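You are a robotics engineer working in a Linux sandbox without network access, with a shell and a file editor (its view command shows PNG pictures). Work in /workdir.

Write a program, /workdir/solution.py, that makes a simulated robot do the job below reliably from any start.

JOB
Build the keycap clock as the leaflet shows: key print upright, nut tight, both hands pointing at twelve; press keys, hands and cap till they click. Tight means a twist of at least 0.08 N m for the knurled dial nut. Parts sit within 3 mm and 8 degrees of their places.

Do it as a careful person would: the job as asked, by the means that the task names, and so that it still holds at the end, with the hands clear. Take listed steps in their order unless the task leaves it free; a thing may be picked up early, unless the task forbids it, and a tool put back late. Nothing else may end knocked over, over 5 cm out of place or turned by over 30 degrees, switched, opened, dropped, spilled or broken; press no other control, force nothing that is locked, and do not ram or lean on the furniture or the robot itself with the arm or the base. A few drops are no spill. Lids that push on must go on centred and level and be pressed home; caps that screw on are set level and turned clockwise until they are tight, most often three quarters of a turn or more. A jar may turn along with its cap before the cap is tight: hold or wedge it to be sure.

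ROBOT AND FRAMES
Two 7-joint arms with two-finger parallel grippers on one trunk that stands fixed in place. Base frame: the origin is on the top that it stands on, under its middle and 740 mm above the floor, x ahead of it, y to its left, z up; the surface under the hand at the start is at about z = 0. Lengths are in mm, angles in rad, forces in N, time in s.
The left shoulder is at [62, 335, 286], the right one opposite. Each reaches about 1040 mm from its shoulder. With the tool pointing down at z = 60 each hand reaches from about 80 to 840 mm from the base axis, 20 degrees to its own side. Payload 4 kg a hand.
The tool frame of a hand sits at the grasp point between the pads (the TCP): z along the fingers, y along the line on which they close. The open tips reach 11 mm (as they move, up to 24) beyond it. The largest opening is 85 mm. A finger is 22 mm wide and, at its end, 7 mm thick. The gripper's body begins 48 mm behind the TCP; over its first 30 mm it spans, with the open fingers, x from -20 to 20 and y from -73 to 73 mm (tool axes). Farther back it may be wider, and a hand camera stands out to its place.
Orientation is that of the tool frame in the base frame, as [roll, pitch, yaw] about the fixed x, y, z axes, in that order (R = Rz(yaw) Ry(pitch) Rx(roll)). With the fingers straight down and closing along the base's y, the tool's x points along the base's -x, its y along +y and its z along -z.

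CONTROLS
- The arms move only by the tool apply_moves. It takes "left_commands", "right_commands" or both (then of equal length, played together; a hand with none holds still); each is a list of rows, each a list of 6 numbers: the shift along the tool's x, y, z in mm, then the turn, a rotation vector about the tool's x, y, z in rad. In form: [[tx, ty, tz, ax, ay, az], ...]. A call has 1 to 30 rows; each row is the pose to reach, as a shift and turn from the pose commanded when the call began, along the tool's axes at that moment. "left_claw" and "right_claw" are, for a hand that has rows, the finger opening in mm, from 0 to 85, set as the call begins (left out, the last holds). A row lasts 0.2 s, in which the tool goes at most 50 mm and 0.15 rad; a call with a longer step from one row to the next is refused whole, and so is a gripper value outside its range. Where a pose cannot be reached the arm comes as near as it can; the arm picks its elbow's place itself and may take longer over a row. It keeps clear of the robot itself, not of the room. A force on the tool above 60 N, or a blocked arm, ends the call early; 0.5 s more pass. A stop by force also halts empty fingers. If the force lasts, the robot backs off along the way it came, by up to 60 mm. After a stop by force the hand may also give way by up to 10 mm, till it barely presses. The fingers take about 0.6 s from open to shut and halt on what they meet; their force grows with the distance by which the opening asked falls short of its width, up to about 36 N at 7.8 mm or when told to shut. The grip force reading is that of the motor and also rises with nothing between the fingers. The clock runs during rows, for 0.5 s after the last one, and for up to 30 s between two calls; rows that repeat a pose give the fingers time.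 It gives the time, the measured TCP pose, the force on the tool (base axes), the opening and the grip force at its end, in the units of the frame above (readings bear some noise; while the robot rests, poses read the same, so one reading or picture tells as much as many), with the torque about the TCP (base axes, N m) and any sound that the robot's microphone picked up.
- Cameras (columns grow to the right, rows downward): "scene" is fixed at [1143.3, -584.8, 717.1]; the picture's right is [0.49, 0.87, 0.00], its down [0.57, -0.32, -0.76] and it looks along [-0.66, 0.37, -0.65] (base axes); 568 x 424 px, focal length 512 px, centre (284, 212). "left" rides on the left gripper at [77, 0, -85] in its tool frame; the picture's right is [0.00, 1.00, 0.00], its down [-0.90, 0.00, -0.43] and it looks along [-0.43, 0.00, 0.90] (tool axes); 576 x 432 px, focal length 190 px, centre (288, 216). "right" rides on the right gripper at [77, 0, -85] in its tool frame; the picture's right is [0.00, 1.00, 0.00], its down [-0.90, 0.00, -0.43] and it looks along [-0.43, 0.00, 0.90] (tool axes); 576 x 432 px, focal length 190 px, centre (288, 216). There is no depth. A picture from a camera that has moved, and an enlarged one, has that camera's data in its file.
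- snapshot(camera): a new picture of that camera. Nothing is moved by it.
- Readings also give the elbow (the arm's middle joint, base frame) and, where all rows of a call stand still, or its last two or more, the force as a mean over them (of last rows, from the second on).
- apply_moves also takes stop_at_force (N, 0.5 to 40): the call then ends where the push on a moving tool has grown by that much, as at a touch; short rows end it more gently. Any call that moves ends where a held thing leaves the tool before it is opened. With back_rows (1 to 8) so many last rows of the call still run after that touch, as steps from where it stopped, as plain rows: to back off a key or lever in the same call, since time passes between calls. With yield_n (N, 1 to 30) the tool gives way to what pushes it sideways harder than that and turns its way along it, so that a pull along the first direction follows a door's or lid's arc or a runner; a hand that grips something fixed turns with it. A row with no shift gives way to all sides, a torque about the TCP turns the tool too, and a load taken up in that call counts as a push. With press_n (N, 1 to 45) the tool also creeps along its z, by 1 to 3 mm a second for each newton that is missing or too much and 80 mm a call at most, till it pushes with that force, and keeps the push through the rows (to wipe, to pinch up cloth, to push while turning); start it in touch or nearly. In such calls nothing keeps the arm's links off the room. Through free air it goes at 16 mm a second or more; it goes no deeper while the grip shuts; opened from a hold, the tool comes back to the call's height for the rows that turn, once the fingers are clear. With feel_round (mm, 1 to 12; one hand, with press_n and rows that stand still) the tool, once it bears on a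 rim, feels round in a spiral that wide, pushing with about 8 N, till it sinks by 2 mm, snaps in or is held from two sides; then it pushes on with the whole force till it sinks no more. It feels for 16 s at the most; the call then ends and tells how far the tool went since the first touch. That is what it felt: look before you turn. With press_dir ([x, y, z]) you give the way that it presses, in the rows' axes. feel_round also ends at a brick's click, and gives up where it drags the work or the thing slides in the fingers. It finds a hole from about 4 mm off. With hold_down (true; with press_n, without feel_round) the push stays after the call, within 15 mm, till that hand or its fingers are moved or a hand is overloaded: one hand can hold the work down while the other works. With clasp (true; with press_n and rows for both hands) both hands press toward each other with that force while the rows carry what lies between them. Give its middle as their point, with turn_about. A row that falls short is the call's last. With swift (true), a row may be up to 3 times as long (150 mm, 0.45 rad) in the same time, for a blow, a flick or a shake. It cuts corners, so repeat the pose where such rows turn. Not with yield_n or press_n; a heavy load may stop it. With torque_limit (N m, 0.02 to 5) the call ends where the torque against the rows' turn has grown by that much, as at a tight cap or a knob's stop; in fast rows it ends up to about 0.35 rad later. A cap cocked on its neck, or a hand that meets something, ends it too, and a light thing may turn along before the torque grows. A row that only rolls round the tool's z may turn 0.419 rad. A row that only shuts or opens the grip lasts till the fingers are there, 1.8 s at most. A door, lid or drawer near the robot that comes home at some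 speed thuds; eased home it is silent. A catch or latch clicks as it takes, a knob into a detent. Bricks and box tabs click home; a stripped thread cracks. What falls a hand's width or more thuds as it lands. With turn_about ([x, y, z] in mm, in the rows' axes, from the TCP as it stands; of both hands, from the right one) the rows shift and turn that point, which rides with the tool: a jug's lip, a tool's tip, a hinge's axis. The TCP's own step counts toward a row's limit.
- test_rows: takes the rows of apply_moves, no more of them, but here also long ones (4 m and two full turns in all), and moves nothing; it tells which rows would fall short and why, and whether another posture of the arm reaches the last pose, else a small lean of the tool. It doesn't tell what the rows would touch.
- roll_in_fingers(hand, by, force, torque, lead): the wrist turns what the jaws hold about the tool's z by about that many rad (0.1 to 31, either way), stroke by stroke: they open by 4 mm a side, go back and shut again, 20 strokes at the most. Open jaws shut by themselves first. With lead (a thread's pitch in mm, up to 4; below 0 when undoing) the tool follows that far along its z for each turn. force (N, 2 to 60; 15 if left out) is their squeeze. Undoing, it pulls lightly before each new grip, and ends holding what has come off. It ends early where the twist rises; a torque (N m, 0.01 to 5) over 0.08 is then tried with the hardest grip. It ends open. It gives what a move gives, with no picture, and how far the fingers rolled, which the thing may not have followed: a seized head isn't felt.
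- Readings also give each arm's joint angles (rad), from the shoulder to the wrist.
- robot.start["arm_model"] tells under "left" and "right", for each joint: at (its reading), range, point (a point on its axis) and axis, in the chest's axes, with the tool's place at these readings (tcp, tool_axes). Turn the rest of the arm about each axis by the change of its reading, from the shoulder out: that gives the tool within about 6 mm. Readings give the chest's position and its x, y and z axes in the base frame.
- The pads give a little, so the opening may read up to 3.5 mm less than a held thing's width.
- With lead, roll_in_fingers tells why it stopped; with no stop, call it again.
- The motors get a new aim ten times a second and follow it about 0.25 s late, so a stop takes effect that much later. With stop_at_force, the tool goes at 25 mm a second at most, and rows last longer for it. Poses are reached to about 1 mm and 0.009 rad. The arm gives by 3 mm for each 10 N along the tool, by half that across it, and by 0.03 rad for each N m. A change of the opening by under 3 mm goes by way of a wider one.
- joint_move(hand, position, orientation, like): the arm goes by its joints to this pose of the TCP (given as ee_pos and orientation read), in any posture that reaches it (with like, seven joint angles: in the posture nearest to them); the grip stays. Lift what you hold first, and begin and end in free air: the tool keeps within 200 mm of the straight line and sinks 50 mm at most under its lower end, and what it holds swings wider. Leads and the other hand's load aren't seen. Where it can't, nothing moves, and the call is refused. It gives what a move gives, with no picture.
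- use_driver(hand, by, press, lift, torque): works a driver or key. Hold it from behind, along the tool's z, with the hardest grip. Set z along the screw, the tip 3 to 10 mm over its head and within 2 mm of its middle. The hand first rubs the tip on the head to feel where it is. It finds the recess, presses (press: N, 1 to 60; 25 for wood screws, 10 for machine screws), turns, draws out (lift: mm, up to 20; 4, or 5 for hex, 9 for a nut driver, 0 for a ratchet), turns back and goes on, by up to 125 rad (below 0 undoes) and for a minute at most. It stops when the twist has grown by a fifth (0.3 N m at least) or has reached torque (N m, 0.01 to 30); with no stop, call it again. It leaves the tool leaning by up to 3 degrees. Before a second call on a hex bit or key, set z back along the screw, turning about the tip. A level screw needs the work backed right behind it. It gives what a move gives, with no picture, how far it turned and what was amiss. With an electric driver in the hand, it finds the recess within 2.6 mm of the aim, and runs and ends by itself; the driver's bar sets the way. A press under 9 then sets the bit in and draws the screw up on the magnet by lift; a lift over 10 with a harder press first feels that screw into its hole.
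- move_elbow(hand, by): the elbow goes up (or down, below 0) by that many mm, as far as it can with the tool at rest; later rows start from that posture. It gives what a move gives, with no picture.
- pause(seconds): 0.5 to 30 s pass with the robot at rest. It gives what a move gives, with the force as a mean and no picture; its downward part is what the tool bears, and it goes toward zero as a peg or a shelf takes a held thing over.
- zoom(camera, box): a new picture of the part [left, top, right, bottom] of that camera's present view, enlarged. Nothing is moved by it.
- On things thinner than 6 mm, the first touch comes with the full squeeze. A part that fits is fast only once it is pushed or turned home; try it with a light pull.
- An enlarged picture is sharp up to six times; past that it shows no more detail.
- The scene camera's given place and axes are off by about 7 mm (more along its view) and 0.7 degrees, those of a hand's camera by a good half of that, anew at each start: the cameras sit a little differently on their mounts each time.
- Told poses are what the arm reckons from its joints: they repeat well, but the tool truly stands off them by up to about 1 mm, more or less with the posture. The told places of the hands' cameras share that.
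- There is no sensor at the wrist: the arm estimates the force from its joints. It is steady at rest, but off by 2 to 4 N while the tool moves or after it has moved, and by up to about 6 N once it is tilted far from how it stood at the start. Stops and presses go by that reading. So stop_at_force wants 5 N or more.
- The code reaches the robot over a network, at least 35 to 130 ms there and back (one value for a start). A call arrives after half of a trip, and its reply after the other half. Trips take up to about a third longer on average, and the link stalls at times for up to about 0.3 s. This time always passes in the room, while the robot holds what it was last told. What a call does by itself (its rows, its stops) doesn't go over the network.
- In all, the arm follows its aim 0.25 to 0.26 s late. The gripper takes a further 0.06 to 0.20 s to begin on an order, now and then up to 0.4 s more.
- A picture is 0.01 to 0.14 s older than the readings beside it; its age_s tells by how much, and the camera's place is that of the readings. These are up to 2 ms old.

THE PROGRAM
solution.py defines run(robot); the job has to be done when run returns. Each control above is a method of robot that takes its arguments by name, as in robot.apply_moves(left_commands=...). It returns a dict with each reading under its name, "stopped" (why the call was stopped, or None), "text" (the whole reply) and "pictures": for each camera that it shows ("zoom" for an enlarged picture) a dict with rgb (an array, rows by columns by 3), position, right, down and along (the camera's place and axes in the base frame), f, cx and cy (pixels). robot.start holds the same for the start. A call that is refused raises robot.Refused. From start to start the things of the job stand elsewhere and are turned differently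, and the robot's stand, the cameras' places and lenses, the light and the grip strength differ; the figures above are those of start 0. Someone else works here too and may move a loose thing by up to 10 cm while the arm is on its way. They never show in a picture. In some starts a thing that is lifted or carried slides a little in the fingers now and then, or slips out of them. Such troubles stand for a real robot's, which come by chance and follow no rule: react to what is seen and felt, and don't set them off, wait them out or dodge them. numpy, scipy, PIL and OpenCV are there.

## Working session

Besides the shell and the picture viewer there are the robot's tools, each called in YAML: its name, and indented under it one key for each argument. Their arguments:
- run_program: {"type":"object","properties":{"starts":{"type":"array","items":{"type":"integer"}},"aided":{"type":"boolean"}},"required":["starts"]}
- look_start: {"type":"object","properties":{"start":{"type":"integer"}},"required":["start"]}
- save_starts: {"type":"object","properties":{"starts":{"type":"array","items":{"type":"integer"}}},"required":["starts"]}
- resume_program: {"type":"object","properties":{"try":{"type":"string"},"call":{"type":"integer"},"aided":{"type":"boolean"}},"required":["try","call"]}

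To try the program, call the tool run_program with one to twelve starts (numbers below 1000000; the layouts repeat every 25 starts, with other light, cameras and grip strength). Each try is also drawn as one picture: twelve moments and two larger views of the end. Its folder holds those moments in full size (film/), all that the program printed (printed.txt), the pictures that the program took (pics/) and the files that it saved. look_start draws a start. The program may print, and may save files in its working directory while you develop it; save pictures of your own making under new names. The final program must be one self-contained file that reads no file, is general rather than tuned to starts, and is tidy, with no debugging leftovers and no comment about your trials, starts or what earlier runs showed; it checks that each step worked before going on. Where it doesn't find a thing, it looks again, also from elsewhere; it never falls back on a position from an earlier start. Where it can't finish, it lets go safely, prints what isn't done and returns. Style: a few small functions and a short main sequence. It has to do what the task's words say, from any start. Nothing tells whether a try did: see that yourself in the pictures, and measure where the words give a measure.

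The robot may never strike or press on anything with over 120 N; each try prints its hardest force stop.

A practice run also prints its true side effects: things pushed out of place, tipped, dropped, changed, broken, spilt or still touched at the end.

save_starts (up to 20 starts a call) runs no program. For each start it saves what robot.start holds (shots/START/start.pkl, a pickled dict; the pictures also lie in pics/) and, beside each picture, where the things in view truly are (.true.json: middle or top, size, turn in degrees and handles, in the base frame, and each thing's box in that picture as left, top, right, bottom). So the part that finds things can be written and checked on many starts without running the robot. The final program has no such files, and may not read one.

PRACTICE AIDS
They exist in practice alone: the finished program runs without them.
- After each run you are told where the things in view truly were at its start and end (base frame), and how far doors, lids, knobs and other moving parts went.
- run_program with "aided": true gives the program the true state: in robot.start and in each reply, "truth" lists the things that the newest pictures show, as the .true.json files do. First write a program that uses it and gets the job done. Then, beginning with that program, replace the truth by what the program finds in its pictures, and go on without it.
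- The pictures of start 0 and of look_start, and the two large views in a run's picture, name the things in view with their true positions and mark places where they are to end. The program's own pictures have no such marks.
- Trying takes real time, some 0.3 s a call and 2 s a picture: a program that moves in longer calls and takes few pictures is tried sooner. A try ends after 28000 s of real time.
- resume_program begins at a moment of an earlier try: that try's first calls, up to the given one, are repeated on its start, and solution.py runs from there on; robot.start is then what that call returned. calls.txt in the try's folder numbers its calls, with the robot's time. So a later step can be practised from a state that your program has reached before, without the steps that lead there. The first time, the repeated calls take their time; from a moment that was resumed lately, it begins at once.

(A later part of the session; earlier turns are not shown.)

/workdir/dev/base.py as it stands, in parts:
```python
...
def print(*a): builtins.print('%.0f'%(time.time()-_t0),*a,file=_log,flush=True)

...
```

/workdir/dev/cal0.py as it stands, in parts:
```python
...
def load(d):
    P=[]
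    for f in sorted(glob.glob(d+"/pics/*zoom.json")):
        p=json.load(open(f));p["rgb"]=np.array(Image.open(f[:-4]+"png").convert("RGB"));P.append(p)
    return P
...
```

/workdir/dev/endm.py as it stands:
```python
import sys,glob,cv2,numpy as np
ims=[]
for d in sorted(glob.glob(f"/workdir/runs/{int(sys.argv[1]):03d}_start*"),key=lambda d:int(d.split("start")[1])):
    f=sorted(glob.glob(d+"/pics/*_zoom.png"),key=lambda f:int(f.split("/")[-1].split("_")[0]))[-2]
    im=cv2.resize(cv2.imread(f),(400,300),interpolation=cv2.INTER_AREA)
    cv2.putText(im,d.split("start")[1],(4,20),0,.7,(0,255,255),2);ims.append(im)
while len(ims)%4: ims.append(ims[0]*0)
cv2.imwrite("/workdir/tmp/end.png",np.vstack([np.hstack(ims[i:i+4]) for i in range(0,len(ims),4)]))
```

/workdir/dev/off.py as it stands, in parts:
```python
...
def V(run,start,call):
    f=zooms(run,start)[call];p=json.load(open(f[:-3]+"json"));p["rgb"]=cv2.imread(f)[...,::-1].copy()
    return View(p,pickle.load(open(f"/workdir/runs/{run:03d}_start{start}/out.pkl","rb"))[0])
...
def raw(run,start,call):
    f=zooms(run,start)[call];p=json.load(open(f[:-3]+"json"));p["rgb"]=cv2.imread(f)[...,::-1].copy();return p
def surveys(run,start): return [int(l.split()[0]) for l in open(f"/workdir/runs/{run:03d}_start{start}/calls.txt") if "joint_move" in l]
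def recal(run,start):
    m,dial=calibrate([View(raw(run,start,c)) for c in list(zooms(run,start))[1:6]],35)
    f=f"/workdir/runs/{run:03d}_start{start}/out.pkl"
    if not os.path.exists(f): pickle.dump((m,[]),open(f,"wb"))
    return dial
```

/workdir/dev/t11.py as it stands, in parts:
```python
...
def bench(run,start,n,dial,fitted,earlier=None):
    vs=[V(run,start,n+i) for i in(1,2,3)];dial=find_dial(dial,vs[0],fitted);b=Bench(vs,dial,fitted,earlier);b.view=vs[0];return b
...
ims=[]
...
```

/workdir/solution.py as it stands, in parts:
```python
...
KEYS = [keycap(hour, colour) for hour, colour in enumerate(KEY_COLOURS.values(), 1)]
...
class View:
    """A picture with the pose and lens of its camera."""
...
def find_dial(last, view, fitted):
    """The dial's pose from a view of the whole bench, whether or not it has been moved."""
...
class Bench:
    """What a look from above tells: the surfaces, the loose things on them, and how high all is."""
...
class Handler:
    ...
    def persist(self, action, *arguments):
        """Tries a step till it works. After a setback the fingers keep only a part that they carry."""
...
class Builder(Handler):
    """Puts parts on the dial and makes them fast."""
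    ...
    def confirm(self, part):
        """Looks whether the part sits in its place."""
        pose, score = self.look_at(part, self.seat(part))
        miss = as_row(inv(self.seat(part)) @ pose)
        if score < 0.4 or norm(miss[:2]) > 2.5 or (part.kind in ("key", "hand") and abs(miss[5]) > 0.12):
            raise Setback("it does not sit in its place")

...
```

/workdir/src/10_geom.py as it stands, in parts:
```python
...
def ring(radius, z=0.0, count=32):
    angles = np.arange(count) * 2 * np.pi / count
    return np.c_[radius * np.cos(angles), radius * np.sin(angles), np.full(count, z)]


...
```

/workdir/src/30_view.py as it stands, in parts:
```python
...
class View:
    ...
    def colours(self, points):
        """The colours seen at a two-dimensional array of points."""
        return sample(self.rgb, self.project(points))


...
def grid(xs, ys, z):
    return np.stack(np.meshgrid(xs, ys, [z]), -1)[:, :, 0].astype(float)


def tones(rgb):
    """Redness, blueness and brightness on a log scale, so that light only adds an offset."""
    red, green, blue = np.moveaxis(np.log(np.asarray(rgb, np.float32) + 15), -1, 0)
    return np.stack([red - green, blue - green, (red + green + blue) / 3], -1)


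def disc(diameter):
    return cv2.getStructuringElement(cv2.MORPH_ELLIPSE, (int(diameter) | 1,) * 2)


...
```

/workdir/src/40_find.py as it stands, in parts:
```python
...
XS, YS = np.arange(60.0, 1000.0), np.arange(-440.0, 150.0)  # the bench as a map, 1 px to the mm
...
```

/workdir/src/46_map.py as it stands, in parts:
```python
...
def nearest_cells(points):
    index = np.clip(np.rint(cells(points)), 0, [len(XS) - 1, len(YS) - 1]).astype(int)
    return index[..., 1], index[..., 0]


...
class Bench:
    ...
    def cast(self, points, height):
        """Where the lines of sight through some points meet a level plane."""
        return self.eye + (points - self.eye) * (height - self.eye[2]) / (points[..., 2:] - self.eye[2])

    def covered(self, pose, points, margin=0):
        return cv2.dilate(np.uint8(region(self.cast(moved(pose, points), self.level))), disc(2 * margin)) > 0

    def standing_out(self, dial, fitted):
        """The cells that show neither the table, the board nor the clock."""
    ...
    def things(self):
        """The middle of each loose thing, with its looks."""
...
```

```bash
cd /workdir && cat > dev/x.py <<'EOF'

def main(robot):
    import base64
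    robot.start["pictures"]=robot.snapshot(camera="right")["pictures"]
    b=Builder(robot)
    b.arm.mount_error=np.array(MOUNT)
    b.dial=np.array(DIAL); b.fitted=KEYS[:10]
    for p in PICS: p["rgb"]=cv2.imdecode(np.frombuffer(base64.b64decode(p["rgb"]),np.uint8),1)
    b.first_look=Bench([View(p,b.arm.mount_error) for p in PICS],b.dial,b.fitted)
    b.persist(b.press_on,KEYS[10]); b.confirm(KEYS[10])
EOF
python - <<'EOF' >> dev/x.py
exec(open("/workdir/dev/off.py").read())
import base64
dial=find_dial(recal(23,16),V(23,16,365),KEYS[:10])
print("MOUNT=",pickle.load(open("/workdir/runs/023_start16/out.pkl","rb"))[0].tolist());print("DIAL=",dial.tolist())
ps=[]
for c in (365,366,367):
    p=raw(23,16,c);p["rgb"]=base64.b64encode(cv2.imencode(".jpg",p["rgb"],[1,90 if c==365 else 70])[1]).decode()
    ps.append({k:p[k] for k in("rgb","position","right","down","along","f","cx","cy")})
print("PICS=",ps)
EOF
./build dev/harness.py dev/x.py; wc -c solution.py
```

```text
undefined set() 1145 lines
184430 solution.py
```

resume_program:
  try: "023_start16"
  call: 383
  aided: true

```text
start 16: the program ran to its end; ended at 660 s after 67 calls; force stops 0; side effects: none; picture: runs/024_start16/film.png
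truly, at the start (base frame, mm): round clock dial middle [520.0, -140.0, 38.0], turned 0.0 degrees; function keycap middle [647.0, -214.0, 16.0], turned 34.0 degrees; function keycap middle [300.0, -260.0, 16.0], turned -3.0 degrees; function keycap middle [841.0, -283.0, 16.0], turned -68.0 degrees; function keycap middle [224.0, -123.0, 16.0], turned 50.0 degrees; function keycap middle [386.0, -241.0, 16.0], turned -118.0 degrees; function keycap middle [758.0, -144.0, 16.0], turned -140.0 degrees; function keycap middle [300.0, -190.0, 16.0], turned 3.0 degrees; function keycap middle [849.0, -142.0, 16.0], turned 51.0 degrees; function keycap middle [707.0, -232.0, 16.0], turned 95.0 degrees; function keycap middle [317.0, -153.0, 16.0], turned -81.0 degrees; function keycap middle [744.0, -288.0, 16.0], turned 105.0 degrees; function keycap middle [253.0, -274.0, 16.0], turned 14.0 degrees; knurled dial nut middle [322.0, -55.0, 14.0], turned 28.0 degrees; hour hand middle [239.0, -59.0, 13.0], turned -10.0 degrees; minute hand middle [721.0, -57.0, 13.0], turned -14.0 degrees
truly, at the end (base frame, mm): round clock dial middle [523.0, -140.0, 38.0], turned 0.0 degrees; function keycap middle [563.0, -81.0, 40.0], turned 1.0 degrees; function keycap middle [592.0, -110.0, 40.0], turned 0.0 degrees; function keycap middle [603.0, -150.0, 40.0], turned 0.0 degrees; function keycap middle [592.0, -190.0, 40.0], turned 0.0 degrees; function keycap middle [562.0, -219.0, 40.0], turned 0.0 degrees; function keycap middle [522.0, -230.0, 40.0], turned 0.0 degrees; function keycap middle [482.0, -219.0, 40.0], turned 0.0 degrees; function keycap middle [453.0, -190.0, 40.0], turned 1.0 degrees; function keycap middle [443.0, -150.0, 40.0], turned 1.0 degrees;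 function keycap middle [453.0, -110.0, 40.0], turned 0.0 degrees; function keycap middle [483.0, -81.0, 40.0], turned 0.0 degrees; function keycap middle [253.0, -274.0, 16.0], turned 14.0 degrees; knurled dial nut middle [322.0, -55.0, 14.0], turned 28.0 degrees; hour hand middle [239.0, -59.0, 13.0], turned -10.0 degrees; minute hand middle [721.0, -57.0, 13.0], turned -14.0 degrees
```

```bash
cd /workdir && ./lg 024 16 0 100 | grep -E "likeliest|search_pose|SETB|set_down|TEXT|confirm" | cut -c1-150; ./build; cp solution.py old/final_b.py; md5sum solution.py
```

```text
#6 likeliest_place (key F11) -> [ 502.5 -233.18 38.91]
#11 search_pose (key F11,[ 502.5 -233.18 38.91],(-)) -> ([501.2 -240.1 45.5 | yaw 66.2 tilt 179.1],0.76)
#23 set_down (-) -> [ 470. -288. 14.91]
#28 search_pose (key F11,[ 470. -288. 14.91],(-)) -> ([479.0 -293.5 17.5 | yaw -118.3 tilt 99.8],0.78)
#41 set_down (-) -> [ 468. -288. 14.91]
#47 search_pose (key F11,[ 468. -288. 14.91],(-)) -> ([469.8 -293.2 8.8 | yaw 15.0 tilt 0.5],0.89)
#62 6 {p9} t 656.7 [483.4, -80.5, 58.7] F [-3.5, -2.7, 9.7] M -0.01 w 16.8 TEXT ['heard: snap']
#67 fit confirm [484.0 -81.3 32.9 | yaw 0.9 tilt 0.0] 0.82 d [ 0.57 -0.34 0. 0. 0. 0.01] ([483.0, -81.0, 40.0], 0.0, 0)
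undefined set() 1145 lines
f27e3c0857c8d87be624c64e2c647a9e  solution.py
```

run_program:
  starts: [22,23,24,112,114,116,118,119,133,140,145,161]
  aided: false

```text
start 22: the program ran to its end; ended at 1011 s after 671 calls; force stops 0; side effects: none; picture: runs/025_start22/film.png
truly, at the start (base frame, mm): round clock dial middle [536.0, -222.0, 38.0], turned -4.0 degrees; function keycap middle [678.0, -173.0, 16.0], turned -149.0 degrees; function keycap middle [286.0, -227.0, 16.0], turned -171.0 degrees; function keycap middle [774.0, -231.0, 16.0], turned 79.0 degrees; function keycap middle [149.0, -178.0, 16.0], turned -45.0 degrees; function keycap middle [354.0, -298.0, 16.0], turned -99.0 degrees; function keycap middle [740.0, -190.0, 16.0], turned 8.0 degrees; function keycap middle [300.0, -190.0, 16.0], turned 3.0 degrees; function keycap middle [785.0, -185.0, 16.0], turned 13.0 degrees; function keycap middle [680.0, -260.0, 16.0], turned -10.0 degrees; function keycap middle [379.0, -193.0, 16.0], turned 57.0 degrees; function keycap middle [740.0, -260.0, 16.0], turned 2.0 degrees; function keycap middle [183.0, -325.0, 16.0], turned -78.0 degrees; knurled dial nut middle [316.0, -61.0, 14.0], turned 24.0 degrees; hour hand middle [258.0, -129.0, 13.0], turned 28.0 degrees; minute hand middle [676.0, -38.0, 13.0], turned -73.0 degrees
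truly, at the end (base frame, mm): round clock dial middle [539.0, -218.0, 38.0], turned -13.0 degrees; function keycap middle [591.0, -168.0, 40.0], turned -13.0 degrees; function keycap middle [613.0, -204.0, 40.0], turned -13.0 degrees; function keycap middle [615.0, -245.0, 40.0], turned -13.0 degrees; function keycap middle [595.0, -282.0, 40.0], turned -13.0 degrees; function keycap middle [560.0, -304.0, 40.0], turned -13.0 degrees; function keycap middle [519.0, -305.0, 40.0], turned -13.0 degrees; function keycap middle [482.0, -286.0, 40.0], turned -13.0 degrees; function keycap middle [460.0, -250.0, 40.0], turned -13.0 degrees; function keycap middle [459.0, -209.0, 40.0], turned -13.0 degrees; function keycap middle [478.0, -173.0, 40.0], turned -13.0 degrees; function keycap middle [513.0, -151.0, 40.0], turned -13.0 degrees; function keycap middle [555.0, -149.0, 40.0], turned -13.0 degrees; knurled dial nut middle [537.0, -227.0, 38.0], turned -20.0 degrees; hour hand middle [541.0, -209.0, 48.0], turned -13.0 degrees; minute hand middle [543.0, -199.0, 57.0], turned -13.0 degrees

start 23: the program ran to its end; ended at 1154 s after 769 calls; force stops 0; side effects: none; picture: runs/025_start23/film.png
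truly, at the start (base frame, mm): round clock dial middle [520.0, -140.0, 38.0], turned 0.0 degrees; function keycap middle [657.0, -223.0, 16.0], turned -144.0 degrees; function keycap middle [289.0, -269.0, 16.0], turned 116.0 degrees; function keycap middle [783.0, -347.0, 7.0], turned -179.0 degrees; function keycap middle [186.0, -232.0, 16.0], turned 72.0 degrees; function keycap middle [372.0, -307.0, 16.0], turned -95.0 degrees; function keycap middle [733.0, -166.0, 16.0], turned 31.0 degrees; function keycap middle [300.0, -190.0, 16.0], turned 3.0 degrees; function keycap middle [843.0, -233.0, 16.0], turned -126.0 degrees; function keycap middle [726.0, -358.0, 7.0], turned 1.0 degrees; function keycap middle [336.0, -215.0, 16.0], turned -139.0 degrees; function keycap middle [724.0, -299.0, 16.0], turned -159.0 degrees; function keycap middle [271.0, -306.0, 16.0], turned 94.0 degrees; knurled dial nut middle [323.0, -117.0, 14.0], turned -142.0 degrees; hour hand middle [214.0, -102.0, 13.0], turned 83.0 degrees; minute hand middle [661.0, -112.0, 13.0], turned 162.0 degrees
truly, at the end (base frame, mm): round clock dial middle [531.0, -139.0, 38.0], turned -10.0 degrees; function keycap middle [581.0, -87.0, 40.0], turned -9.0 degrees; function keycap middle [605.0, -121.0, 40.0], turned -9.0 degrees; function keycap middle [608.0, -162.0, 40.0], turned -9.0 degrees; function keycap middle [591.0, -200.0, 40.0], turned -9.0 degrees; function keycap middle [557.0, -223.0, 40.0], turned -10.0 degrees; function keycap middle [515.0, -227.0, 40.0], turned -10.0 degrees; function keycap middle [478.0, -209.0, 40.0], turned -9.0 degrees; function keycap middle [454.0, -175.0, 40.0], turned -10.0 degrees; function keycap middle [451.0, -134.0, 40.0], turned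 -9.0 degrees; function keycap middle [469.0, -97.0, 40.0], turned -9.0 degrees; function keycap middle [503.0, -73.0, 40.0], turned -10.0 degrees; function keycap middle [544.0, -69.0, 40.0], turned -10.0 degrees; knurled dial nut middle [530.0, -148.0, 38.0], turned -176.0 degrees; hour hand middle [533.0, -130.0, 48.0], turned -11.0 degrees; minute hand middle [535.0, -119.0, 57.0], turned -11.0 degrees

start 24: the program ran to its end; ended at 1064 s after 717 calls; force stops 0; side effects: none; picture: runs/025_start24/film.png
truly, at the start (base frame, mm): round clock dial middle [524.0, -199.0, 38.0], turned -78.0 degrees; function keycap middle [677.0, -212.0, 16.0], turned 115.0 degrees; function keycap middle [308.0, -361.0, 7.0], turned -88.0 degrees; function keycap middle [823.0, -309.0, 16.0], turned 25.0 degrees; function keycap middle [163.0, -184.0, 16.0], turned -107.0 degrees; function keycap middle [358.0, -327.0, 16.0], turned 40.0 degrees; function keycap middle [760.0, -186.0, 16.0], turned 103.0 degrees; function keycap middle [286.0, -229.0, 16.0], turned 3.0 degrees; function keycap middle [834.0, -161.0, 16.0], turned 106.0 degrees; function keycap middle [713.0, -266.0, 16.0], turned 85.0 degrees; function keycap middle [362.0, -222.0, 16.0], turned -89.0 degrees; function keycap middle [763.0, -305.0, 16.0], turned 38.0 degrees; function keycap middle [177.0, -255.0, 16.0], turned 175.0 degrees; knurled dial nut middle [364.0, -134.0, 14.0], turned -73.0 degrees; hour hand middle [326.0, -102.0, 13.0], turned 173.0 degrees; minute hand middle [684.0, -98.0, 13.0], turned -2.0 degrees
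truly, at the end (base frame, mm): round clock dial middle [522.0, -203.0, 38.0], turned -85.0 degrees; function keycap middle [585.0, -238.0, 40.0], turned -86.0 degrees; function keycap middle [558.0, -269.0, 40.0], turned -87.0 degrees; function keycap middle [519.0, -283.0, 40.0], turned -86.0 degrees; function keycap middle [479.0, -276.0, 40.0], turned -87.0 degrees; function keycap middle [447.0, -249.0, 40.0], turned -87.0 degrees; function keycap middle [433.0, -210.0, 40.0], turned -85.0 degrees; function keycap middle [440.0, -170.0, 40.0], turned -87.0 degrees; function keycap middle [467.0, -138.0, 40.0], turned -87.0 degrees; function keycap middle [506.0, -124.0, 40.0], turned -86.0 degrees; function keycap middle [546.0, -131.0, 40.0], turned -87.0 degrees; function keycap middle [578.0, -158.0, 40.0], turned -86.0 degrees; function keycap middle [592.0, -197.0, 40.0], turned -87.0 degrees; knurled dial nut middle [513.0, -204.0, 38.0], turned -107.0 degrees; hour hand middle [531.0, -202.0, 48.0], turned -85.0 degrees; minute hand middle [542.0, -201.0, 57.0], turned -85.0 degrees

start 112: the program ran to its end; ended at 953 s after 663 calls; force stops 0; side effects: none; picture: runs/025_start112/film.png
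truly, at the start (base frame, mm): round clock dial middle [520.0, -140.0, 38.0], turned 0.0 degrees; function keycap middle [649.0, -181.0, 16.0], turned -103.0 degrees; function keycap middle [284.0, -272.0, 16.0], turned -1.0 degrees; function keycap middle [863.0, -239.0, 16.0], turned 17.0 degrees; function keycap middle [200.0, -135.0, 16.0], turned -44.0 degrees; function keycap middle [323.0, -345.0, 8.0], turned 75.0 degrees; function keycap middle [740.0, -190.0, 16.0], turned 8.0 degrees; function keycap middle [297.0, -166.0, 16.0], turned 65.0 degrees; function keycap middle [865.0, -154.0, 16.0], turned 62.0 degrees; function keycap middle [727.0, -362.0, 7.0], turned -58.0 degrees; function keycap middle [340.0, -168.0, 16.0], turned 119.0 degrees; function keycap middle [758.0, -227.0, 16.0], turned 77.0 degrees; function keycap middle [200.0, -273.0, 16.0], turned -132.0 degrees; knurled dial nut middle [326.0, -64.0, 14.0], turned -44.0 degrees; hour hand middle [251.0, -59.0, 13.0], turned 53.0 degrees; minute hand middle [700.0, -86.0, 13.0], turned 0.0 degrees
truly, at the end (base frame, mm): round clock dial middle [520.0, -140.0, 38.0], turned 0.0 degrees; function keycap middle [561.0, -81.0, 40.0], turned 0.0 degrees; function keycap middle [590.0, -110.0, 40.0], turned 0.0 degrees; function keycap middle [600.0, -150.0, 40.0], turned 0.0 degrees; function keycap middle [589.0, -190.0, 40.0], turned 0.0 degrees; function keycap middle [560.0, -219.0, 40.0], turned 0.0 degrees; function keycap middle [520.0, -230.0, 40.0], turned 0.0 degrees; function keycap middle [480.0, -218.0, 40.0], turned 0.0 degrees; function keycap middle [451.0, -189.0, 40.0], turned 0.0 degrees; function keycap middle [440.0, -149.0, 40.0], turned 0.0 degrees; function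 keycap middle [451.0, -109.0, 40.0], turned 0.0 degrees; function keycap middle [758.0, -227.0, 16.0], turned 77.0 degrees; function keycap middle [200.0, -273.0, 16.0], turned -132.0 degrees; knurled dial nut middle [326.0, -64.0, 14.0], turned -44.0 degrees; hour hand middle [251.0, -59.0, 13.0], turned 53.0 degrees; minute hand middle [700.0, -86.0, 13.0], turned 0.0 degrees
Not done: key F11, key F12, dial nut, hour hand, minute hand, cap (it was not found).

start 114: the program ran to its end; ended at 1012 s after 698 calls; force stops 0; side effects: none; picture: runs/025_start114/film.png
truly, at the start (base frame, mm): round clock dial middle [520.0, -140.0, 38.0], turned 0.0 degrees; function keycap middle [713.0, -235.0, 16.0], turned -125.0 degrees; function keycap middle [317.0, -354.0, 7.0], turned -177.0 degrees; function keycap middle [829.0, -273.0, 16.0], turned -126.0 degrees; function keycap middle [215.0, -216.0, 16.0], turned -65.0 degrees; function keycap middle [419.0, -344.0, 7.0], turned 175.0 degrees; function keycap middle [732.0, -160.0, 16.0], turned -158.0 degrees; function keycap middle [302.0, -216.0, 16.0], turned 87.0 degrees; function keycap middle [802.0, -213.0, 16.0], turned -19.0 degrees; function keycap middle [674.0, -358.0, 7.0], turned 64.0 degrees; function keycap middle [394.0, -184.0, 16.0], turned -138.0 degrees; function keycap middle [747.0, -312.0, 16.0], turned 99.0 degrees; function keycap middle [208.0, -317.0, 16.0], turned 128.0 degrees; knurled dial nut middle [375.0, -94.0, 14.0], turned -91.0 degrees; hour hand middle [288.0, -95.0, 13.0], turned 95.0 degrees; minute hand middle [666.0, -112.0, 13.0], turned -170.0 degrees
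truly, at the end (base frame, mm): round clock dial middle [530.0, -139.0, 38.0], turned -7.0 degrees; function keycap middle [577.0, -85.0, 40.0], turned -7.0 degrees; function keycap middle [602.0, -118.0, 40.0], turned -7.0 degrees; function keycap middle [608.0, -159.0, 40.0], turned -7.0 degrees; function keycap middle [593.0, -197.0, 40.0], turned -7.0 degrees; function keycap middle [560.0, -223.0, 40.0], turned -7.0 degrees; function keycap middle [519.0, -228.0, 40.0], turned -8.0 degrees; function keycap middle [481.0, -213.0, 40.0], turned -7.0 degrees; function keycap middle [455.0, -180.0, 40.0], turned -7.0 degrees; function keycap middle [449.0, -139.0, 40.0], turned -7.0 degrees; function keycap middle [465.0, -101.0, 40.0], turned -7.0 degrees; function keycap middle [498.0, -75.0, 40.0], turned -7.0 degrees; function keycap middle [539.0, -69.0, 40.0], turned -8.0 degrees; knurled dial nut middle [529.0, -149.0, 38.0], turned -99.0 degrees; hour hand middle [531.0, -131.0, 48.0], turned -7.0 degrees; minute hand middle [532.0, -120.0, 57.0], turned -7.0 degrees

start 116: the program ran to its end; ended at 982 s after 684 calls; force stops 0; side effects: none; picture: runs/025_start116/film.png
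truly, at the start (base frame, mm): round clock dial middle [520.0, -140.0, 38.0], turned 0.0 degrees; function keycap middle [647.0, -214.0, 16.0], turned 34.0 degrees; function keycap middle [300.0, -260.0, 16.0], turned -3.0 degrees; function keycap middle [841.0, -283.0, 16.0], turned -68.0 degrees; function keycap middle [224.0, -123.0, 16.0], turned 50.0 degrees; function keycap middle [386.0, -241.0, 16.0], turned -118.0 degrees; function keycap middle [758.0, -144.0, 16.0], turned -140.0 degrees; function keycap middle [300.0, -190.0, 16.0], turned 3.0 degrees; function keycap middle [849.0, -142.0, 16.0], turned 51.0 degrees; function keycap middle [707.0, -232.0, 16.0], turned 95.0 degrees; function keycap middle [317.0, -153.0, 16.0], turned -81.0 degrees; function keycap middle [744.0, -288.0, 16.0], turned 105.0 degrees; function keycap middle [253.0, -274.0, 16.0], turned 14.0 degrees; knurled dial nut middle [322.0, -55.0, 14.0], turned 28.0 degrees; hour hand middle [239.0, -59.0, 13.0], turned -10.0 degrees; minute hand middle [721.0, -57.0, 13.0], turned -14.0 degrees
truly, at the end (base frame, mm): round clock dial middle [528.0, -134.0, 38.0], turned -7.0 degrees; function keycap middle [575.0, -80.0, 40.0], turned -7.0 degrees; function keycap middle [601.0, -113.0, 40.0], turned -8.0 degrees; function keycap middle [606.0, -154.0, 40.0], turned -7.0 degrees; function keycap middle [590.0, -192.0, 40.0], turned -7.0 degrees; function keycap middle [557.0, -217.0, 40.0], turned -7.0 degrees; function keycap middle [516.0, -223.0, 40.0], turned -7.0 degrees; function keycap middle [478.0, -207.0, 40.0], turned -7.0 degrees; function keycap middle [453.0, -174.0, 40.0], turned -7.0 degrees; function keycap middle [447.0, -133.0, 40.0], turned -7.0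 degrees; function keycap middle [463.0, -95.0, 40.0], turned -7.0 degrees; function keycap middle [496.0, -69.0, 40.0], turned -7.0 degrees; function keycap middle [537.0, -64.0, 40.0], turned -7.0 degrees; knurled dial nut middle [527.0, -143.0, 38.0], turned -6.0 degrees; hour hand middle [529.0, -125.0, 48.0], turned -7.0 degrees; minute hand middle [531.0, -114.0, 57.0], turned -7.0 degrees

start 118: the program ran to its end; ended at 1129 s after 741 calls; force stops 0; side effects: none; picture: runs/025_start118/film.png
truly, at the start (base frame, mm): round clock dial middle [541.0, -169.0, 38.0], turned -91.0 degrees; function keycap middle [709.0, -193.0, 16.0], turned 106.0 degrees; function keycap middle [290.0, -291.0, 16.0], turned 48.0 degrees; function keycap middle [834.0, -312.0, 16.0], turned 78.0 degrees; function keycap middle [221.0, -150.0, 16.0], turned -16.0 degrees; function keycap middle [381.0, -273.0, 16.0], turned -132.0 degrees; function keycap middle [775.0, -222.0, 16.0], turned -148.0 degrees; function keycap middle [288.0, -188.0, 16.0], turned -121.0 degrees; function keycap middle [819.0, -218.0, 16.0], turned -177.0 degrees; function keycap middle [722.0, -238.0, 16.0], turned -89.0 degrees; function keycap middle [382.0, -162.0, 16.0], turned -42.0 degrees; function keycap middle [752.0, -359.0, 7.0], turned -173.0 degrees; function keycap middle [228.0, -281.0, 16.0], turned 39.0 degrees; knurled dial nut middle [350.0, -73.0, 14.0], turned -164.0 degrees; hour hand middle [292.0, -92.0, 13.0], turned 147.0 degrees; minute hand middle [736.0, -103.0, 13.0], turned 35.0 degrees
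truly, at the end (base frame, mm): round clock dial middle [543.0, -172.0, 38.0], turned -97.0 degrees; function keycap middle [597.0, -219.0, 40.0], turned -97.0 degrees; function keycap middle [564.0, -245.0, 40.0], turned -97.0 degrees; function keycap middle [523.0, -250.0, 40.0], turned -98.0 degrees; function keycap middle [485.0, -235.0, 40.0], turned -98.0 degrees; function keycap middle [459.0, -202.0, 40.0], turned -97.0 degrees; function keycap middle [454.0, -161.0, 40.0], turned -98.0 degrees; function keycap middle [469.0, -123.0, 40.0], turned -97.0 degrees; function keycap middle [502.0, -97.0, 40.0], turned -97.0 degrees; function keycap middle [543.0, -92.0, 40.0], turned -97.0 degrees; function keycap middle [581.0, -107.0, 40.0], turned -97.0 degrees; function keycap middle [607.0, -140.0, 40.0], turned -97.0 degrees; function keycap middle [612.0, -181.0, 40.0], turned -97.0 degrees; knurled dial nut middle [533.0, -171.0, 38.0], turned 172.0 degrees; hour hand middle [551.0, -173.0, 48.0], turned -97.0 degrees; minute hand middle [562.0, -175.0, 57.0], turned -97.0 degrees

start 119: the program ran to its end; ended at 1105 s after 742 calls; force stops 0; side effects: none; picture: runs/025_start119/film.png
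truly, at the start (base frame, mm): round clock dial middle [498.0, -194.0, 38.0], turned 85.0 degrees; function keycap middle [647.0, -234.0, 16.0], turned 28.0 degrees; function keycap middle [284.0, -283.0, 16.0], turned 80.0 degrees; function keycap middle [805.0, -346.0, 7.0], turned 56.0 degrees; function keycap middle [142.0, -239.0, 16.0], turned -119.0 degrees; function keycap middle [333.0, -321.0, 16.0], turned 135.0 degrees; function keycap middle [727.0, -218.0, 16.0], turned 174.0 degrees; function keycap middle [263.0, -218.0, 16.0], turned -110.0 degrees; function keycap middle [804.0, -163.0, 16.0], turned -55.0 degrees; function keycap middle [684.0, -304.0, 16.0], turned 175.0 degrees; function keycap middle [348.0, -167.0, 16.0], turned 48.0 degrees; function keycap middle [727.0, -288.0, 16.0], turned 128.0 degrees; function keycap middle [202.0, -255.0, 16.0], turned -166.0 degrees; knurled dial nut middle [341.0, -122.0, 14.0], turned 56.0 degrees; hour hand middle [243.0, -93.0, 13.0], turned -10.0 degrees; minute hand middle [682.0, -103.0, 13.0], turned -118.0 degrees
truly, at the end (base frame, mm): round clock dial middle [505.0, -196.0, 38.0], turned 76.0 degrees; function keycap middle [457.0, -143.0, 40.0], turned 77.0 degrees; function keycap middle [492.0, -121.0, 40.0], turned 77.0 degrees; function keycap middle [534.0, -121.0, 40.0], turned 77.0 degrees; function keycap middle [570.0, -141.0, 40.0], turned 77.0 degrees; function keycap middle [591.0, -176.0, 40.0], turned 76.0 degrees; function keycap middle [592.0, -217.0, 40.0], turned 77.0 degrees; function keycap middle [572.0, -254.0, 40.0], turned 77.0 degrees; function keycap middle [537.0, -275.0, 40.0], turned 76.0 degrees; function keycap middle [495.0, -276.0, 40.0], turned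 76.0 degrees; function keycap middle [459.0, -256.0, 40.0], turned 77.0 degrees; function keycap middle [438.0, -221.0, 40.0], turned 76.0 degrees; function keycap middle [437.0, -179.0, 40.0], turned 77.0 degrees; knurled dial nut middle [515.0, -198.0, 38.0], turned 29.0 degrees; hour hand middle [497.0, -194.0, 48.0], turned 76.0 degrees; minute hand middle [486.0, -191.0, 57.0], turned 76.0 degrees

start 133: the program ran to its end; ended at 1100 s after 737 calls; force stops 0; side effects: none; picture: runs/025_start133/film.png
truly, at the start (base frame, mm): round clock dial middle [520.0, -140.0, 38.0], turned 0.0 degrees; function keycap middle [703.0, -216.0, 16.0], turned -129.0 degrees; function keycap middle [290.0, -319.0, 16.0], turned 8.0 degrees; function keycap middle [826.0, -287.0, 16.0], turned 37.0 degrees; function keycap middle [233.0, -247.0, 16.0], turned 151.0 degrees; function keycap middle [327.0, -307.0, 16.0], turned 165.0 degrees; function keycap middle [740.0, -190.0, 16.0], turned 8.0 degrees; function keycap middle [270.0, -231.0, 16.0], turned -54.0 degrees; function keycap middle [856.0, -231.0, 16.0], turned -77.0 degrees; function keycap middle [679.0, -350.0, 8.0], turned 116.0 degrees; function keycap middle [384.0, -210.0, 16.0], turned -71.0 degrees; function keycap middle [750.0, -268.0, 16.0], turned 146.0 degrees; function keycap middle [222.0, -329.0, 16.0], turned -129.0 degrees; knurled dial nut middle [352.0, -135.0, 14.0], turned -58.0 degrees; hour hand middle [244.0, -117.0, 13.0], turned -100.0 degrees; minute hand middle [750.0, -129.0, 13.0], turned -8.0 degrees
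truly, at the end (base frame, mm): round clock dial middle [525.0, -140.0, 38.0], turned -5.0 degrees; function keycap middle [569.0, -84.0, 40.0], turned -4.0 degrees; function keycap middle [596.0, -116.0, 40.0], turned -5.0 degrees; function keycap middle [604.0, -156.0, 40.0], turned -4.0 degrees; function keycap middle [590.0, -195.0, 40.0], turned -5.0 degrees; function keycap middle [558.0, -222.0, 40.0], turned -4.0 degrees; function keycap middle [517.0, -230.0, 40.0], turned -4.0 degrees; function keycap middle [478.0, -216.0, 40.0], turned -4.0 degrees; function keycap middle [452.0, -184.0, 40.0], turned -4.0 degrees; function keycap middle [444.0, -144.0, 40.0], turned -4.0 degrees; function keycap middle [458.0, -105.0, 40.0], turned -4.0 degrees; function keycap middle [489.0, -78.0, 40.0], turned -4.0 degrees; function keycap middle [530.0, -70.0, 40.0], turned -4.0 degrees; knurled dial nut middle [524.0, -150.0, 38.0], turned -71.0 degrees; hour hand middle [525.0, -132.0, 48.0], turned -5.0 degrees; minute hand middle [526.0, -121.0, 57.0], turned -5.0 degrees

start 140: the program ran to its end; ended at 981 s after 686 calls; force stops 0; side effects: none; picture: runs/025_start140/film.png
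truly, at the start (base frame, mm): round clock dial middle [520.0, -122.0, 38.0], turned -21.0 degrees; function keycap middle [685.0, -170.0, 16.0], turned 28.0 degrees; function keycap middle [394.0, -362.0, 7.0], turned -67.0 degrees; function keycap middle [850.0, -322.0, 16.0], turned -19.0 degrees; function keycap middle [194.0, -182.0, 16.0], turned -92.0 degrees; function keycap middle [347.0, -260.0, 16.0], turned -174.0 degrees; function keycap middle [758.0, -176.0, 16.0], turned -71.0 degrees; function keycap middle [300.0, -190.0, 16.0], turned 3.0 degrees; function keycap middle [813.0, -199.0, 16.0], turned 87.0 degrees; function keycap middle [647.0, -349.0, 7.0], turned 93.0 degrees; function keycap middle [360.0, -190.0, 16.0], turned -9.0 degrees; function keycap middle [765.0, -314.0, 16.0], turned -164.0 degrees; function keycap middle [195.0, -215.0, 16.0], turned 177.0 degrees; knurled dial nut middle [331.0, -111.0, 14.0], turned 138.0 degrees; hour hand middle [215.0, -92.0, 13.0], turned 28.0 degrees; minute hand middle [691.0, -84.0, 13.0], turned -24.0 degrees
truly, at the end (base frame, mm): round clock dial middle [524.0, -124.0, 38.0], turned -26.0 degrees; function keycap middle [586.0, -88.0, 40.0], turned -26.0 degrees; function keycap middle [599.0, -127.0, 40.0], turned -26.0 degrees; function keycap middle [591.0, -168.0, 40.0], turned -26.0 degrees; function keycap middle [564.0, -199.0, 40.0], turned -26.0 degrees; function keycap middle [525.0, -212.0, 40.0], turned -26.0 degrees; function keycap middle [485.0, -205.0, 40.0], turned -26.0 degrees; function keycap middle [453.0, -177.0, 40.0], turned -26.0 degrees; function keycap middle [440.0, -138.0, 40.0], turned -26.0 degrees; function keycap middle [448.0, -98.0, 40.0],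 turned -26.0 degrees; function keycap middle [475.0, -66.0, 40.0], turned -26.0 degrees; function keycap middle [514.0, -53.0, 40.0], turned -25.0 degrees; function keycap middle [555.0, -61.0, 40.0], turned -26.0 degrees; knurled dial nut middle [520.0, -133.0, 38.0], turned 111.0 degrees; hour hand middle [528.0, -116.0, 48.0], turned -26.0 degrees; minute hand middle [532.0, -106.0, 57.0], turned -26.0 degrees

start 145: the program ran to its end; ended at 1052 s after 718 calls; force stops 0; side effects: none; picture: runs/025_start145/film.png
truly, at the start (base frame, mm): round clock dial middle [520.0, -140.0, 38.0], turned 0.0 degrees; function keycap middle [654.0, -225.0, 16.0], turned -20.0 degrees; function keycap middle [274.0, -298.0, 16.0], turned -134.0 degrees; function keycap middle [832.0, -354.0, 8.0], turned -176.0 degrees; function keycap middle [220.0, -161.0, 16.0], turned 149.0 degrees; function keycap middle [336.0, -356.0, 7.0], turned -131.0 degrees; function keycap middle [754.0, -215.0, 16.0], turned -8.0 degrees; function keycap middle [283.0, -239.0, 16.0], turned 83.0 degrees; function keycap middle [790.0, -209.0, 16.0], turned -33.0 degrees; function keycap middle [680.0, -260.0, 16.0], turned -10.0 degrees; function keycap middle [323.0, -220.0, 16.0], turned -141.0 degrees; function keycap middle [764.0, -267.0, 16.0], turned -15.0 degrees; function keycap middle [154.0, -289.0, 16.0], turned -178.0 degrees; knurled dial nut middle [372.0, -146.0, 14.0], turned -103.0 degrees; hour hand middle [291.0, -101.0, 13.0], turned -163.0 degrees; minute hand middle [704.0, -81.0, 13.0], turned 132.0 degrees
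truly, at the end (base frame, mm): round clock dial middle [524.0, -143.0, 38.0], turned -7.0 degrees; function keycap middle [571.0, -89.0, 40.0], turned -7.0 degrees; function keycap middle [597.0, -122.0, 40.0], turned -7.0 degrees; function keycap middle [603.0, -163.0, 40.0], turned -7.0 degrees; function keycap middle [587.0, -201.0, 40.0], turned -7.0 degrees; function keycap middle [555.0, -227.0, 40.0], turned -7.0 degrees; function keycap middle [514.0, -232.0, 40.0], turned -6.0 degrees; function keycap middle [475.0, -217.0, 40.0], turned -7.0 degrees; function keycap middle [450.0, -184.0, 40.0], turned -8.0 degrees; function keycap middle [444.0, -143.0, 40.0], turned -7.0 degrees; function keycap middle [459.0, -105.0, 40.0], turned -7.0 degrees; function keycap middle [492.0, -79.0, 40.0], turned -7.0 degrees; function keycap middle [533.0, -74.0, 40.0], turned -7.0 degrees; knurled dial nut middle [523.0, -153.0, 38.0], turned -118.0 degrees; hour hand middle [526.0, -135.0, 48.0], turned -7.0 degrees; minute hand middle [527.0, -124.0, 57.0], turned -7.0 degrees

start 161: the program ran to its end; ended at 1050 s after 719 calls; force stops 0; side effects: none; picture: runs/025_start161/film.png
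truly, at the start (base frame, mm): round clock dial middle [525.0, -138.0, 38.0], turned -1.0 degrees; function keycap middle [704.0, -205.0, 16.0], turned 79.0 degrees; function keycap middle [300.0, -337.0, 8.0], turned -164.0 degrees; function keycap middle [829.0, -276.0, 16.0], turned 158.0 degrees; function keycap middle [269.0, -217.0, 16.0], turned -155.0 degrees; function keycap middle [389.0, -315.0, 16.0], turned 10.0 degrees; function keycap middle [738.0, -133.0, 16.0], turned -52.0 degrees; function keycap middle [305.0, -184.0, 16.0], turned 2.0 degrees; function keycap middle [864.0, -193.0, 16.0], turned -176.0 degrees; function keycap middle [663.0, -275.0, 16.0], turned -82.0 degrees; function keycap middle [352.0, -197.0, 16.0], turned -109.0 degrees; function keycap middle [744.0, -261.0, 16.0], turned 1.0 degrees; function keycap middle [189.0, -346.0, 7.0], turned -21.0 degrees; knurled dial nut middle [356.0, -95.0, 14.0], turned -1.0 degrees; hour hand middle [219.0, -98.0, 13.0], turned 92.0 degrees; minute hand middle [741.0, -77.0, 13.0], turned -116.0 degrees
truly, at the end (base frame, mm): round clock dial middle [533.0, -135.0, 38.0], turned -18.0 degrees; function keycap middle [589.0, -91.0, 40.0], turned -18.0 degrees; function keycap middle [608.0, -128.0, 40.0], turned -18.0 degrees; function keycap middle [606.0, -170.0, 40.0], turned -18.0 degrees; function keycap middle [583.0, -204.0, 40.0], turned -18.0 degrees; function keycap middle [546.0, -223.0, 40.0], turned -18.0 degrees; function keycap middle [505.0, -221.0, 40.0], turned -18.0 degrees; function keycap middle [470.0, -198.0, 40.0], turned -18.0 degrees; function keycap middle [451.0, -161.0, 40.0], turned -18.0 degrees; function keycap middle [454.0, -120.0, 40.0],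 turned -18.0 degrees; function keycap middle [476.0, -85.0, 40.0], turned -17.0 degrees; function keycap middle [513.0, -66.0, 40.0], turned -18.0 degrees; function keycap middle [555.0, -69.0, 40.0], turned -18.0 degrees; knurled dial nut middle [530.0, -145.0, 38.0], turned -40.0 degrees; hour hand middle [536.0, -127.0, 48.0], turned -18.0 degrees; minute hand middle [539.0, -117.0, 57.0], turned -19.0 degrees
```

```bash
cd /workdir; python dev/endm.py 25; for d in runs/025_*; do echo -n "${d##*_}:$(grep -c joint_move $d/calls.txt) "; done; echo
cat > dev/t12.py <<'EOF'
exec(open("/workdir/dev/t11.py").read().split("ims=[]")[0])
dial=recal(25,112);ims=[];p=np.array([758,-227,16.])
for n in surveys(25,112)[-18:-15]:
    b=bench(25,112,n,dial,KEYS[:10]);r,c=nearest_cells(b.cast(p,b.level));sl=np.s_[r-40:r+40,c-40:c+40]
    im=cv2.resize(b.view.colours(grid(XS,YS,b.level))[sl][::-1],None,fx=3,fy=3)
    cv2.drawContours(im,cv2.findContours(cv2.resize(np.uint8(b.standing_out(b.dial,KEYS[:10])[sl][::-1]),None,fx=3,fy=3),1,1)[0],-1,(255,0,255));ims.append(im)
    print(n,[(q.round(),l) for q,l in b.things() if norm(q-p)<30],np.median(b.tone[r-5:r+6,c-5:c+6].reshape(-1,3),0),im[120,105],im[10,10])
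cv2.imwrite("tmp/a.png",np.hstack(ims)[...,::-1])
EOF
python dev/t12.py
```

```text
start112:29 start114:17 start116:17 start118:19 start119:18 start133:17 start140:17 start145:18 start161:18 start22:17 start23:19 start24:18 
414 [] [-0.06  0.05  0.38] [185 185 184] [166 155 147]
427 [] [-0.06  0.05  0.34] [236 236 235] [185 174 164]
442 [] [-0.06  0.05  0.39] [249 249 249] [172 161 153]
```

View /workdir/tmp/a.png

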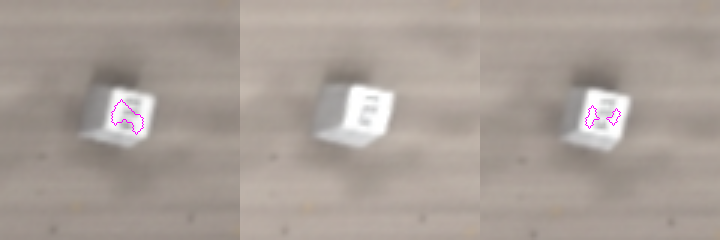

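View /workdir/tmp/end.png

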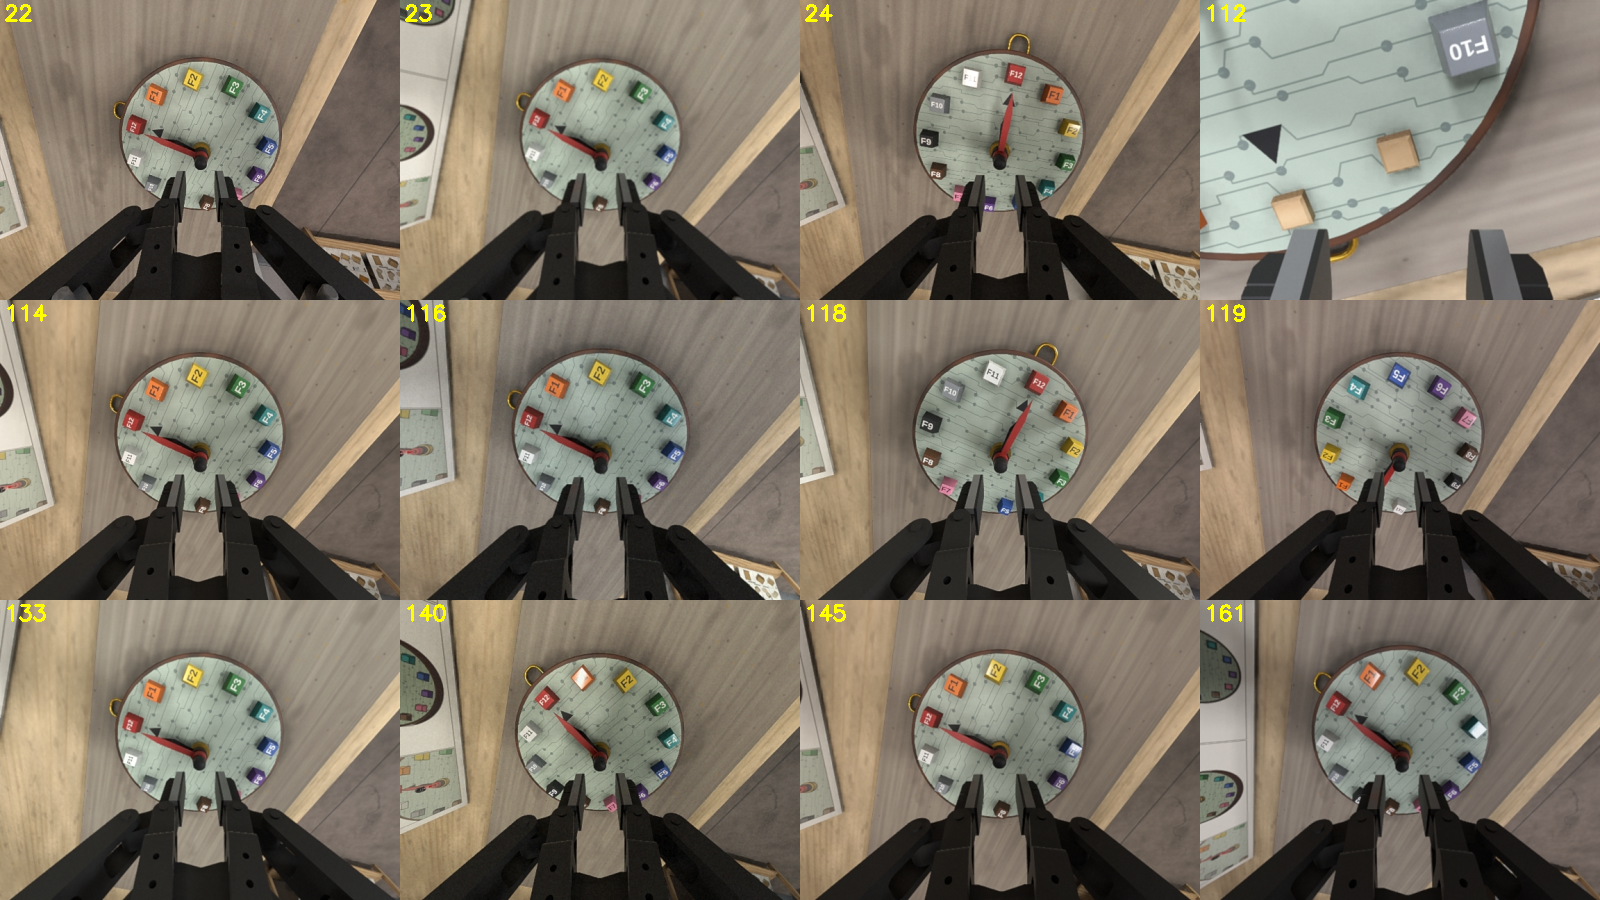

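```bash
cd /workdir && cat > dev/t13.py <<'EOF'
import os;os.environ["OMP_NUM_THREADS"]=os.environ["OPENBLAS_NUM_THREADS"]="1"
exec(open("/workdir/dev/t11.py").read().split("ims=[]")[0])
import multiprocessing as mp
def work(d):
    run,start=int(d[5:8]),int(d.split("start")[1])
    try: dial=recal(run,start)
    except Setback: return None
    b=bench(run,start,surveys(run,start)[1],dial,[])
    th=list(b.things());out={}
    for k in (9,10):
        p=min(th,key=lambda o:(((o[1]-KEYS[k].looks)/[.08,.08,.2,1.7,6])**2).sum()+99*((o[0][0]>520)!=(k==10)))[0]
        if (start,k)==(112,10): p=np.array([759,-227,18.])
        r,c=nearest_cells(b.cast(p,b.level));ref=0 if b.board[r,c] else np.nanmedian(b.tone[~b.board],0)
        out[k]=b.tone[r-16:r+17,c-16:c+17]-ref
    free=~(cv2.dilate(np.uint8(b.covered(b.dial,ring(125))),disc(9))>0)&(b.padded<40)
    for p,l in th:
        if l[3]>5 or l[2]<-.6: free&=norm(grid(XS,YS,0)[...,:2]-b.cast(p,b.level)[:2],axis=2)>l[4]+12
    if start==112: free&=norm(grid(XS,YS,0)[...,:2]-[762,-227],axis=2)>25
    inner=free&(cv2.erode(np.uint8(b.board),disc(11))>0)
    table=free&~(cv2.dilate(np.uint8(b.board),disc(15))>0)&(YS[:,None]>-372)&(YS[:,None]<20)&(XS>140)&(XS<930)
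    return start,len(th),out,np.where(inner[...,None],b.tone,0).astype(np.float16),np.nan_to_num(np.where(table[...,None],b.tone-np.nanmedian(b.tone[~b.board],0),0)).astype(np.float16)
with mp.Pool(2) as pool: res=[r for r in pool.map(work,sorted(glob.glob("runs/019_*")+glob.glob("runs/02[0135]_*"))) if r]
pickle.dump(res,open("tmp/tones.pkl","wb"));print([(r[0],r[1]) for r in res if r[1]!=16],len(res))
EOF
python dev/t13.py; cat > dev/t14.py <<'EOF'
exec(open("/workdir/dev/off.py").read())
res=pickle.load(open("tmp/tones.pkl","rb"))
def level(t,f,d):
    c=ndimage.gaussian_filter(np.fmin(f(np.nan_to_num(np.float32(t))),1.8),1).astype(np.float32)
    c=cv2.morphologyEx(cv2.morphologyEx(c,cv2.MORPH_OPEN,disc(3)),cv2.MORPH_CLOSE,disc(5))
    return cv2.erode(c,disc(d)).max()
def mk(a,b,dark,bright): return lambda t:np.sqrt((t[...,0]/a)**2+(t[...,1]/b)**2+np.where(t[...,2]>0,t[...,2]/bright,t[...,2]/dark)**2)
for s in [(.2,.065,.75,.75),(.2,.065,.75,.4),(.12,.06,.75,.75),(.12,.06,.75,.45),(.1,.055,.9,.5),(.08,.05,1,.5)]:
    f=mk(*s)
    print(s,"grey",np.sort([level(r[2][9],f,9) for r in res])[:3],"white",np.sort([level(r[2][10],f,9) for r in res])[:3],"board",np.sort([level(r[3],f,5) for r in res])[[-20,-4,-1]],"table",np.sort([level(r[4],f,5) for r in res])[[-20,-4,-1]])
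EOF
python dev/t14.py
```

```text
[(1, 18), (10, 18), (4, 20), (5, 18), (7, 18), (9, 21), (11, 18), (27, 18), (50, 22), (53, 18), (6, 19), (61, 20), (8, 18), (75, 19), (76, 18), (77, 18), (78, 18), (79, 20), (80, 18), (81, 18), (82, 32), (84, 21), (85, 17), (12, 35), (13, 20), (14, 19), (15, 18), (16, 19), (17, 18), (18, 18), (19, 23), (20, 17), (21, 33), (112, 19), (114, 21), (116, 18), (118, 19), (119, 23), (133, 18), (140, 18), (145, 18), (161, 24), (22, 18), (23, 21), (24, 20)] 45
(0.2, 0.065, 0.75, 0.75) grey [1.42 1.42 1.45] white [0.92 1.06 1.11] board [0.69 0.76 1.  ] table [0.77 0.93 1.69]
(0.2, 0.065, 0.75, 0.4) grey [1.48 1.5  1.52] white [1.16 1.19 1.31] board [0.69 0.76 1.3 ] table [0.77 0.95 1.69]
(0.12, 0.06, 0.75, 0.75) grey [1.6  1.62 1.65] white [1.06 1.18 1.19] board [0.75 0.82 1.12] table [0.82 1.   1.69]
(0.12, 0.06, 0.75, 0.45) grey [1.65 1.67 1.7 ] white [1.21 1.23 1.34] board [0.76 0.83 1.33] table [0.83 1.02 1.69]
(0.1, 0.055, 0.9, 0.5) grey [1.74 1.77 1.79] white [1.28 1.32 1.42] board [0.81 0.88 1.38] table [0.88 1.12 1.69]
(0.08, 0.05, 1, 0.5) grey [1.79 1.8  1.8 ] white [1.43 1.47 1.51] board [0.88 0.96 1.52] table [0.94 1.23 1.69]
```

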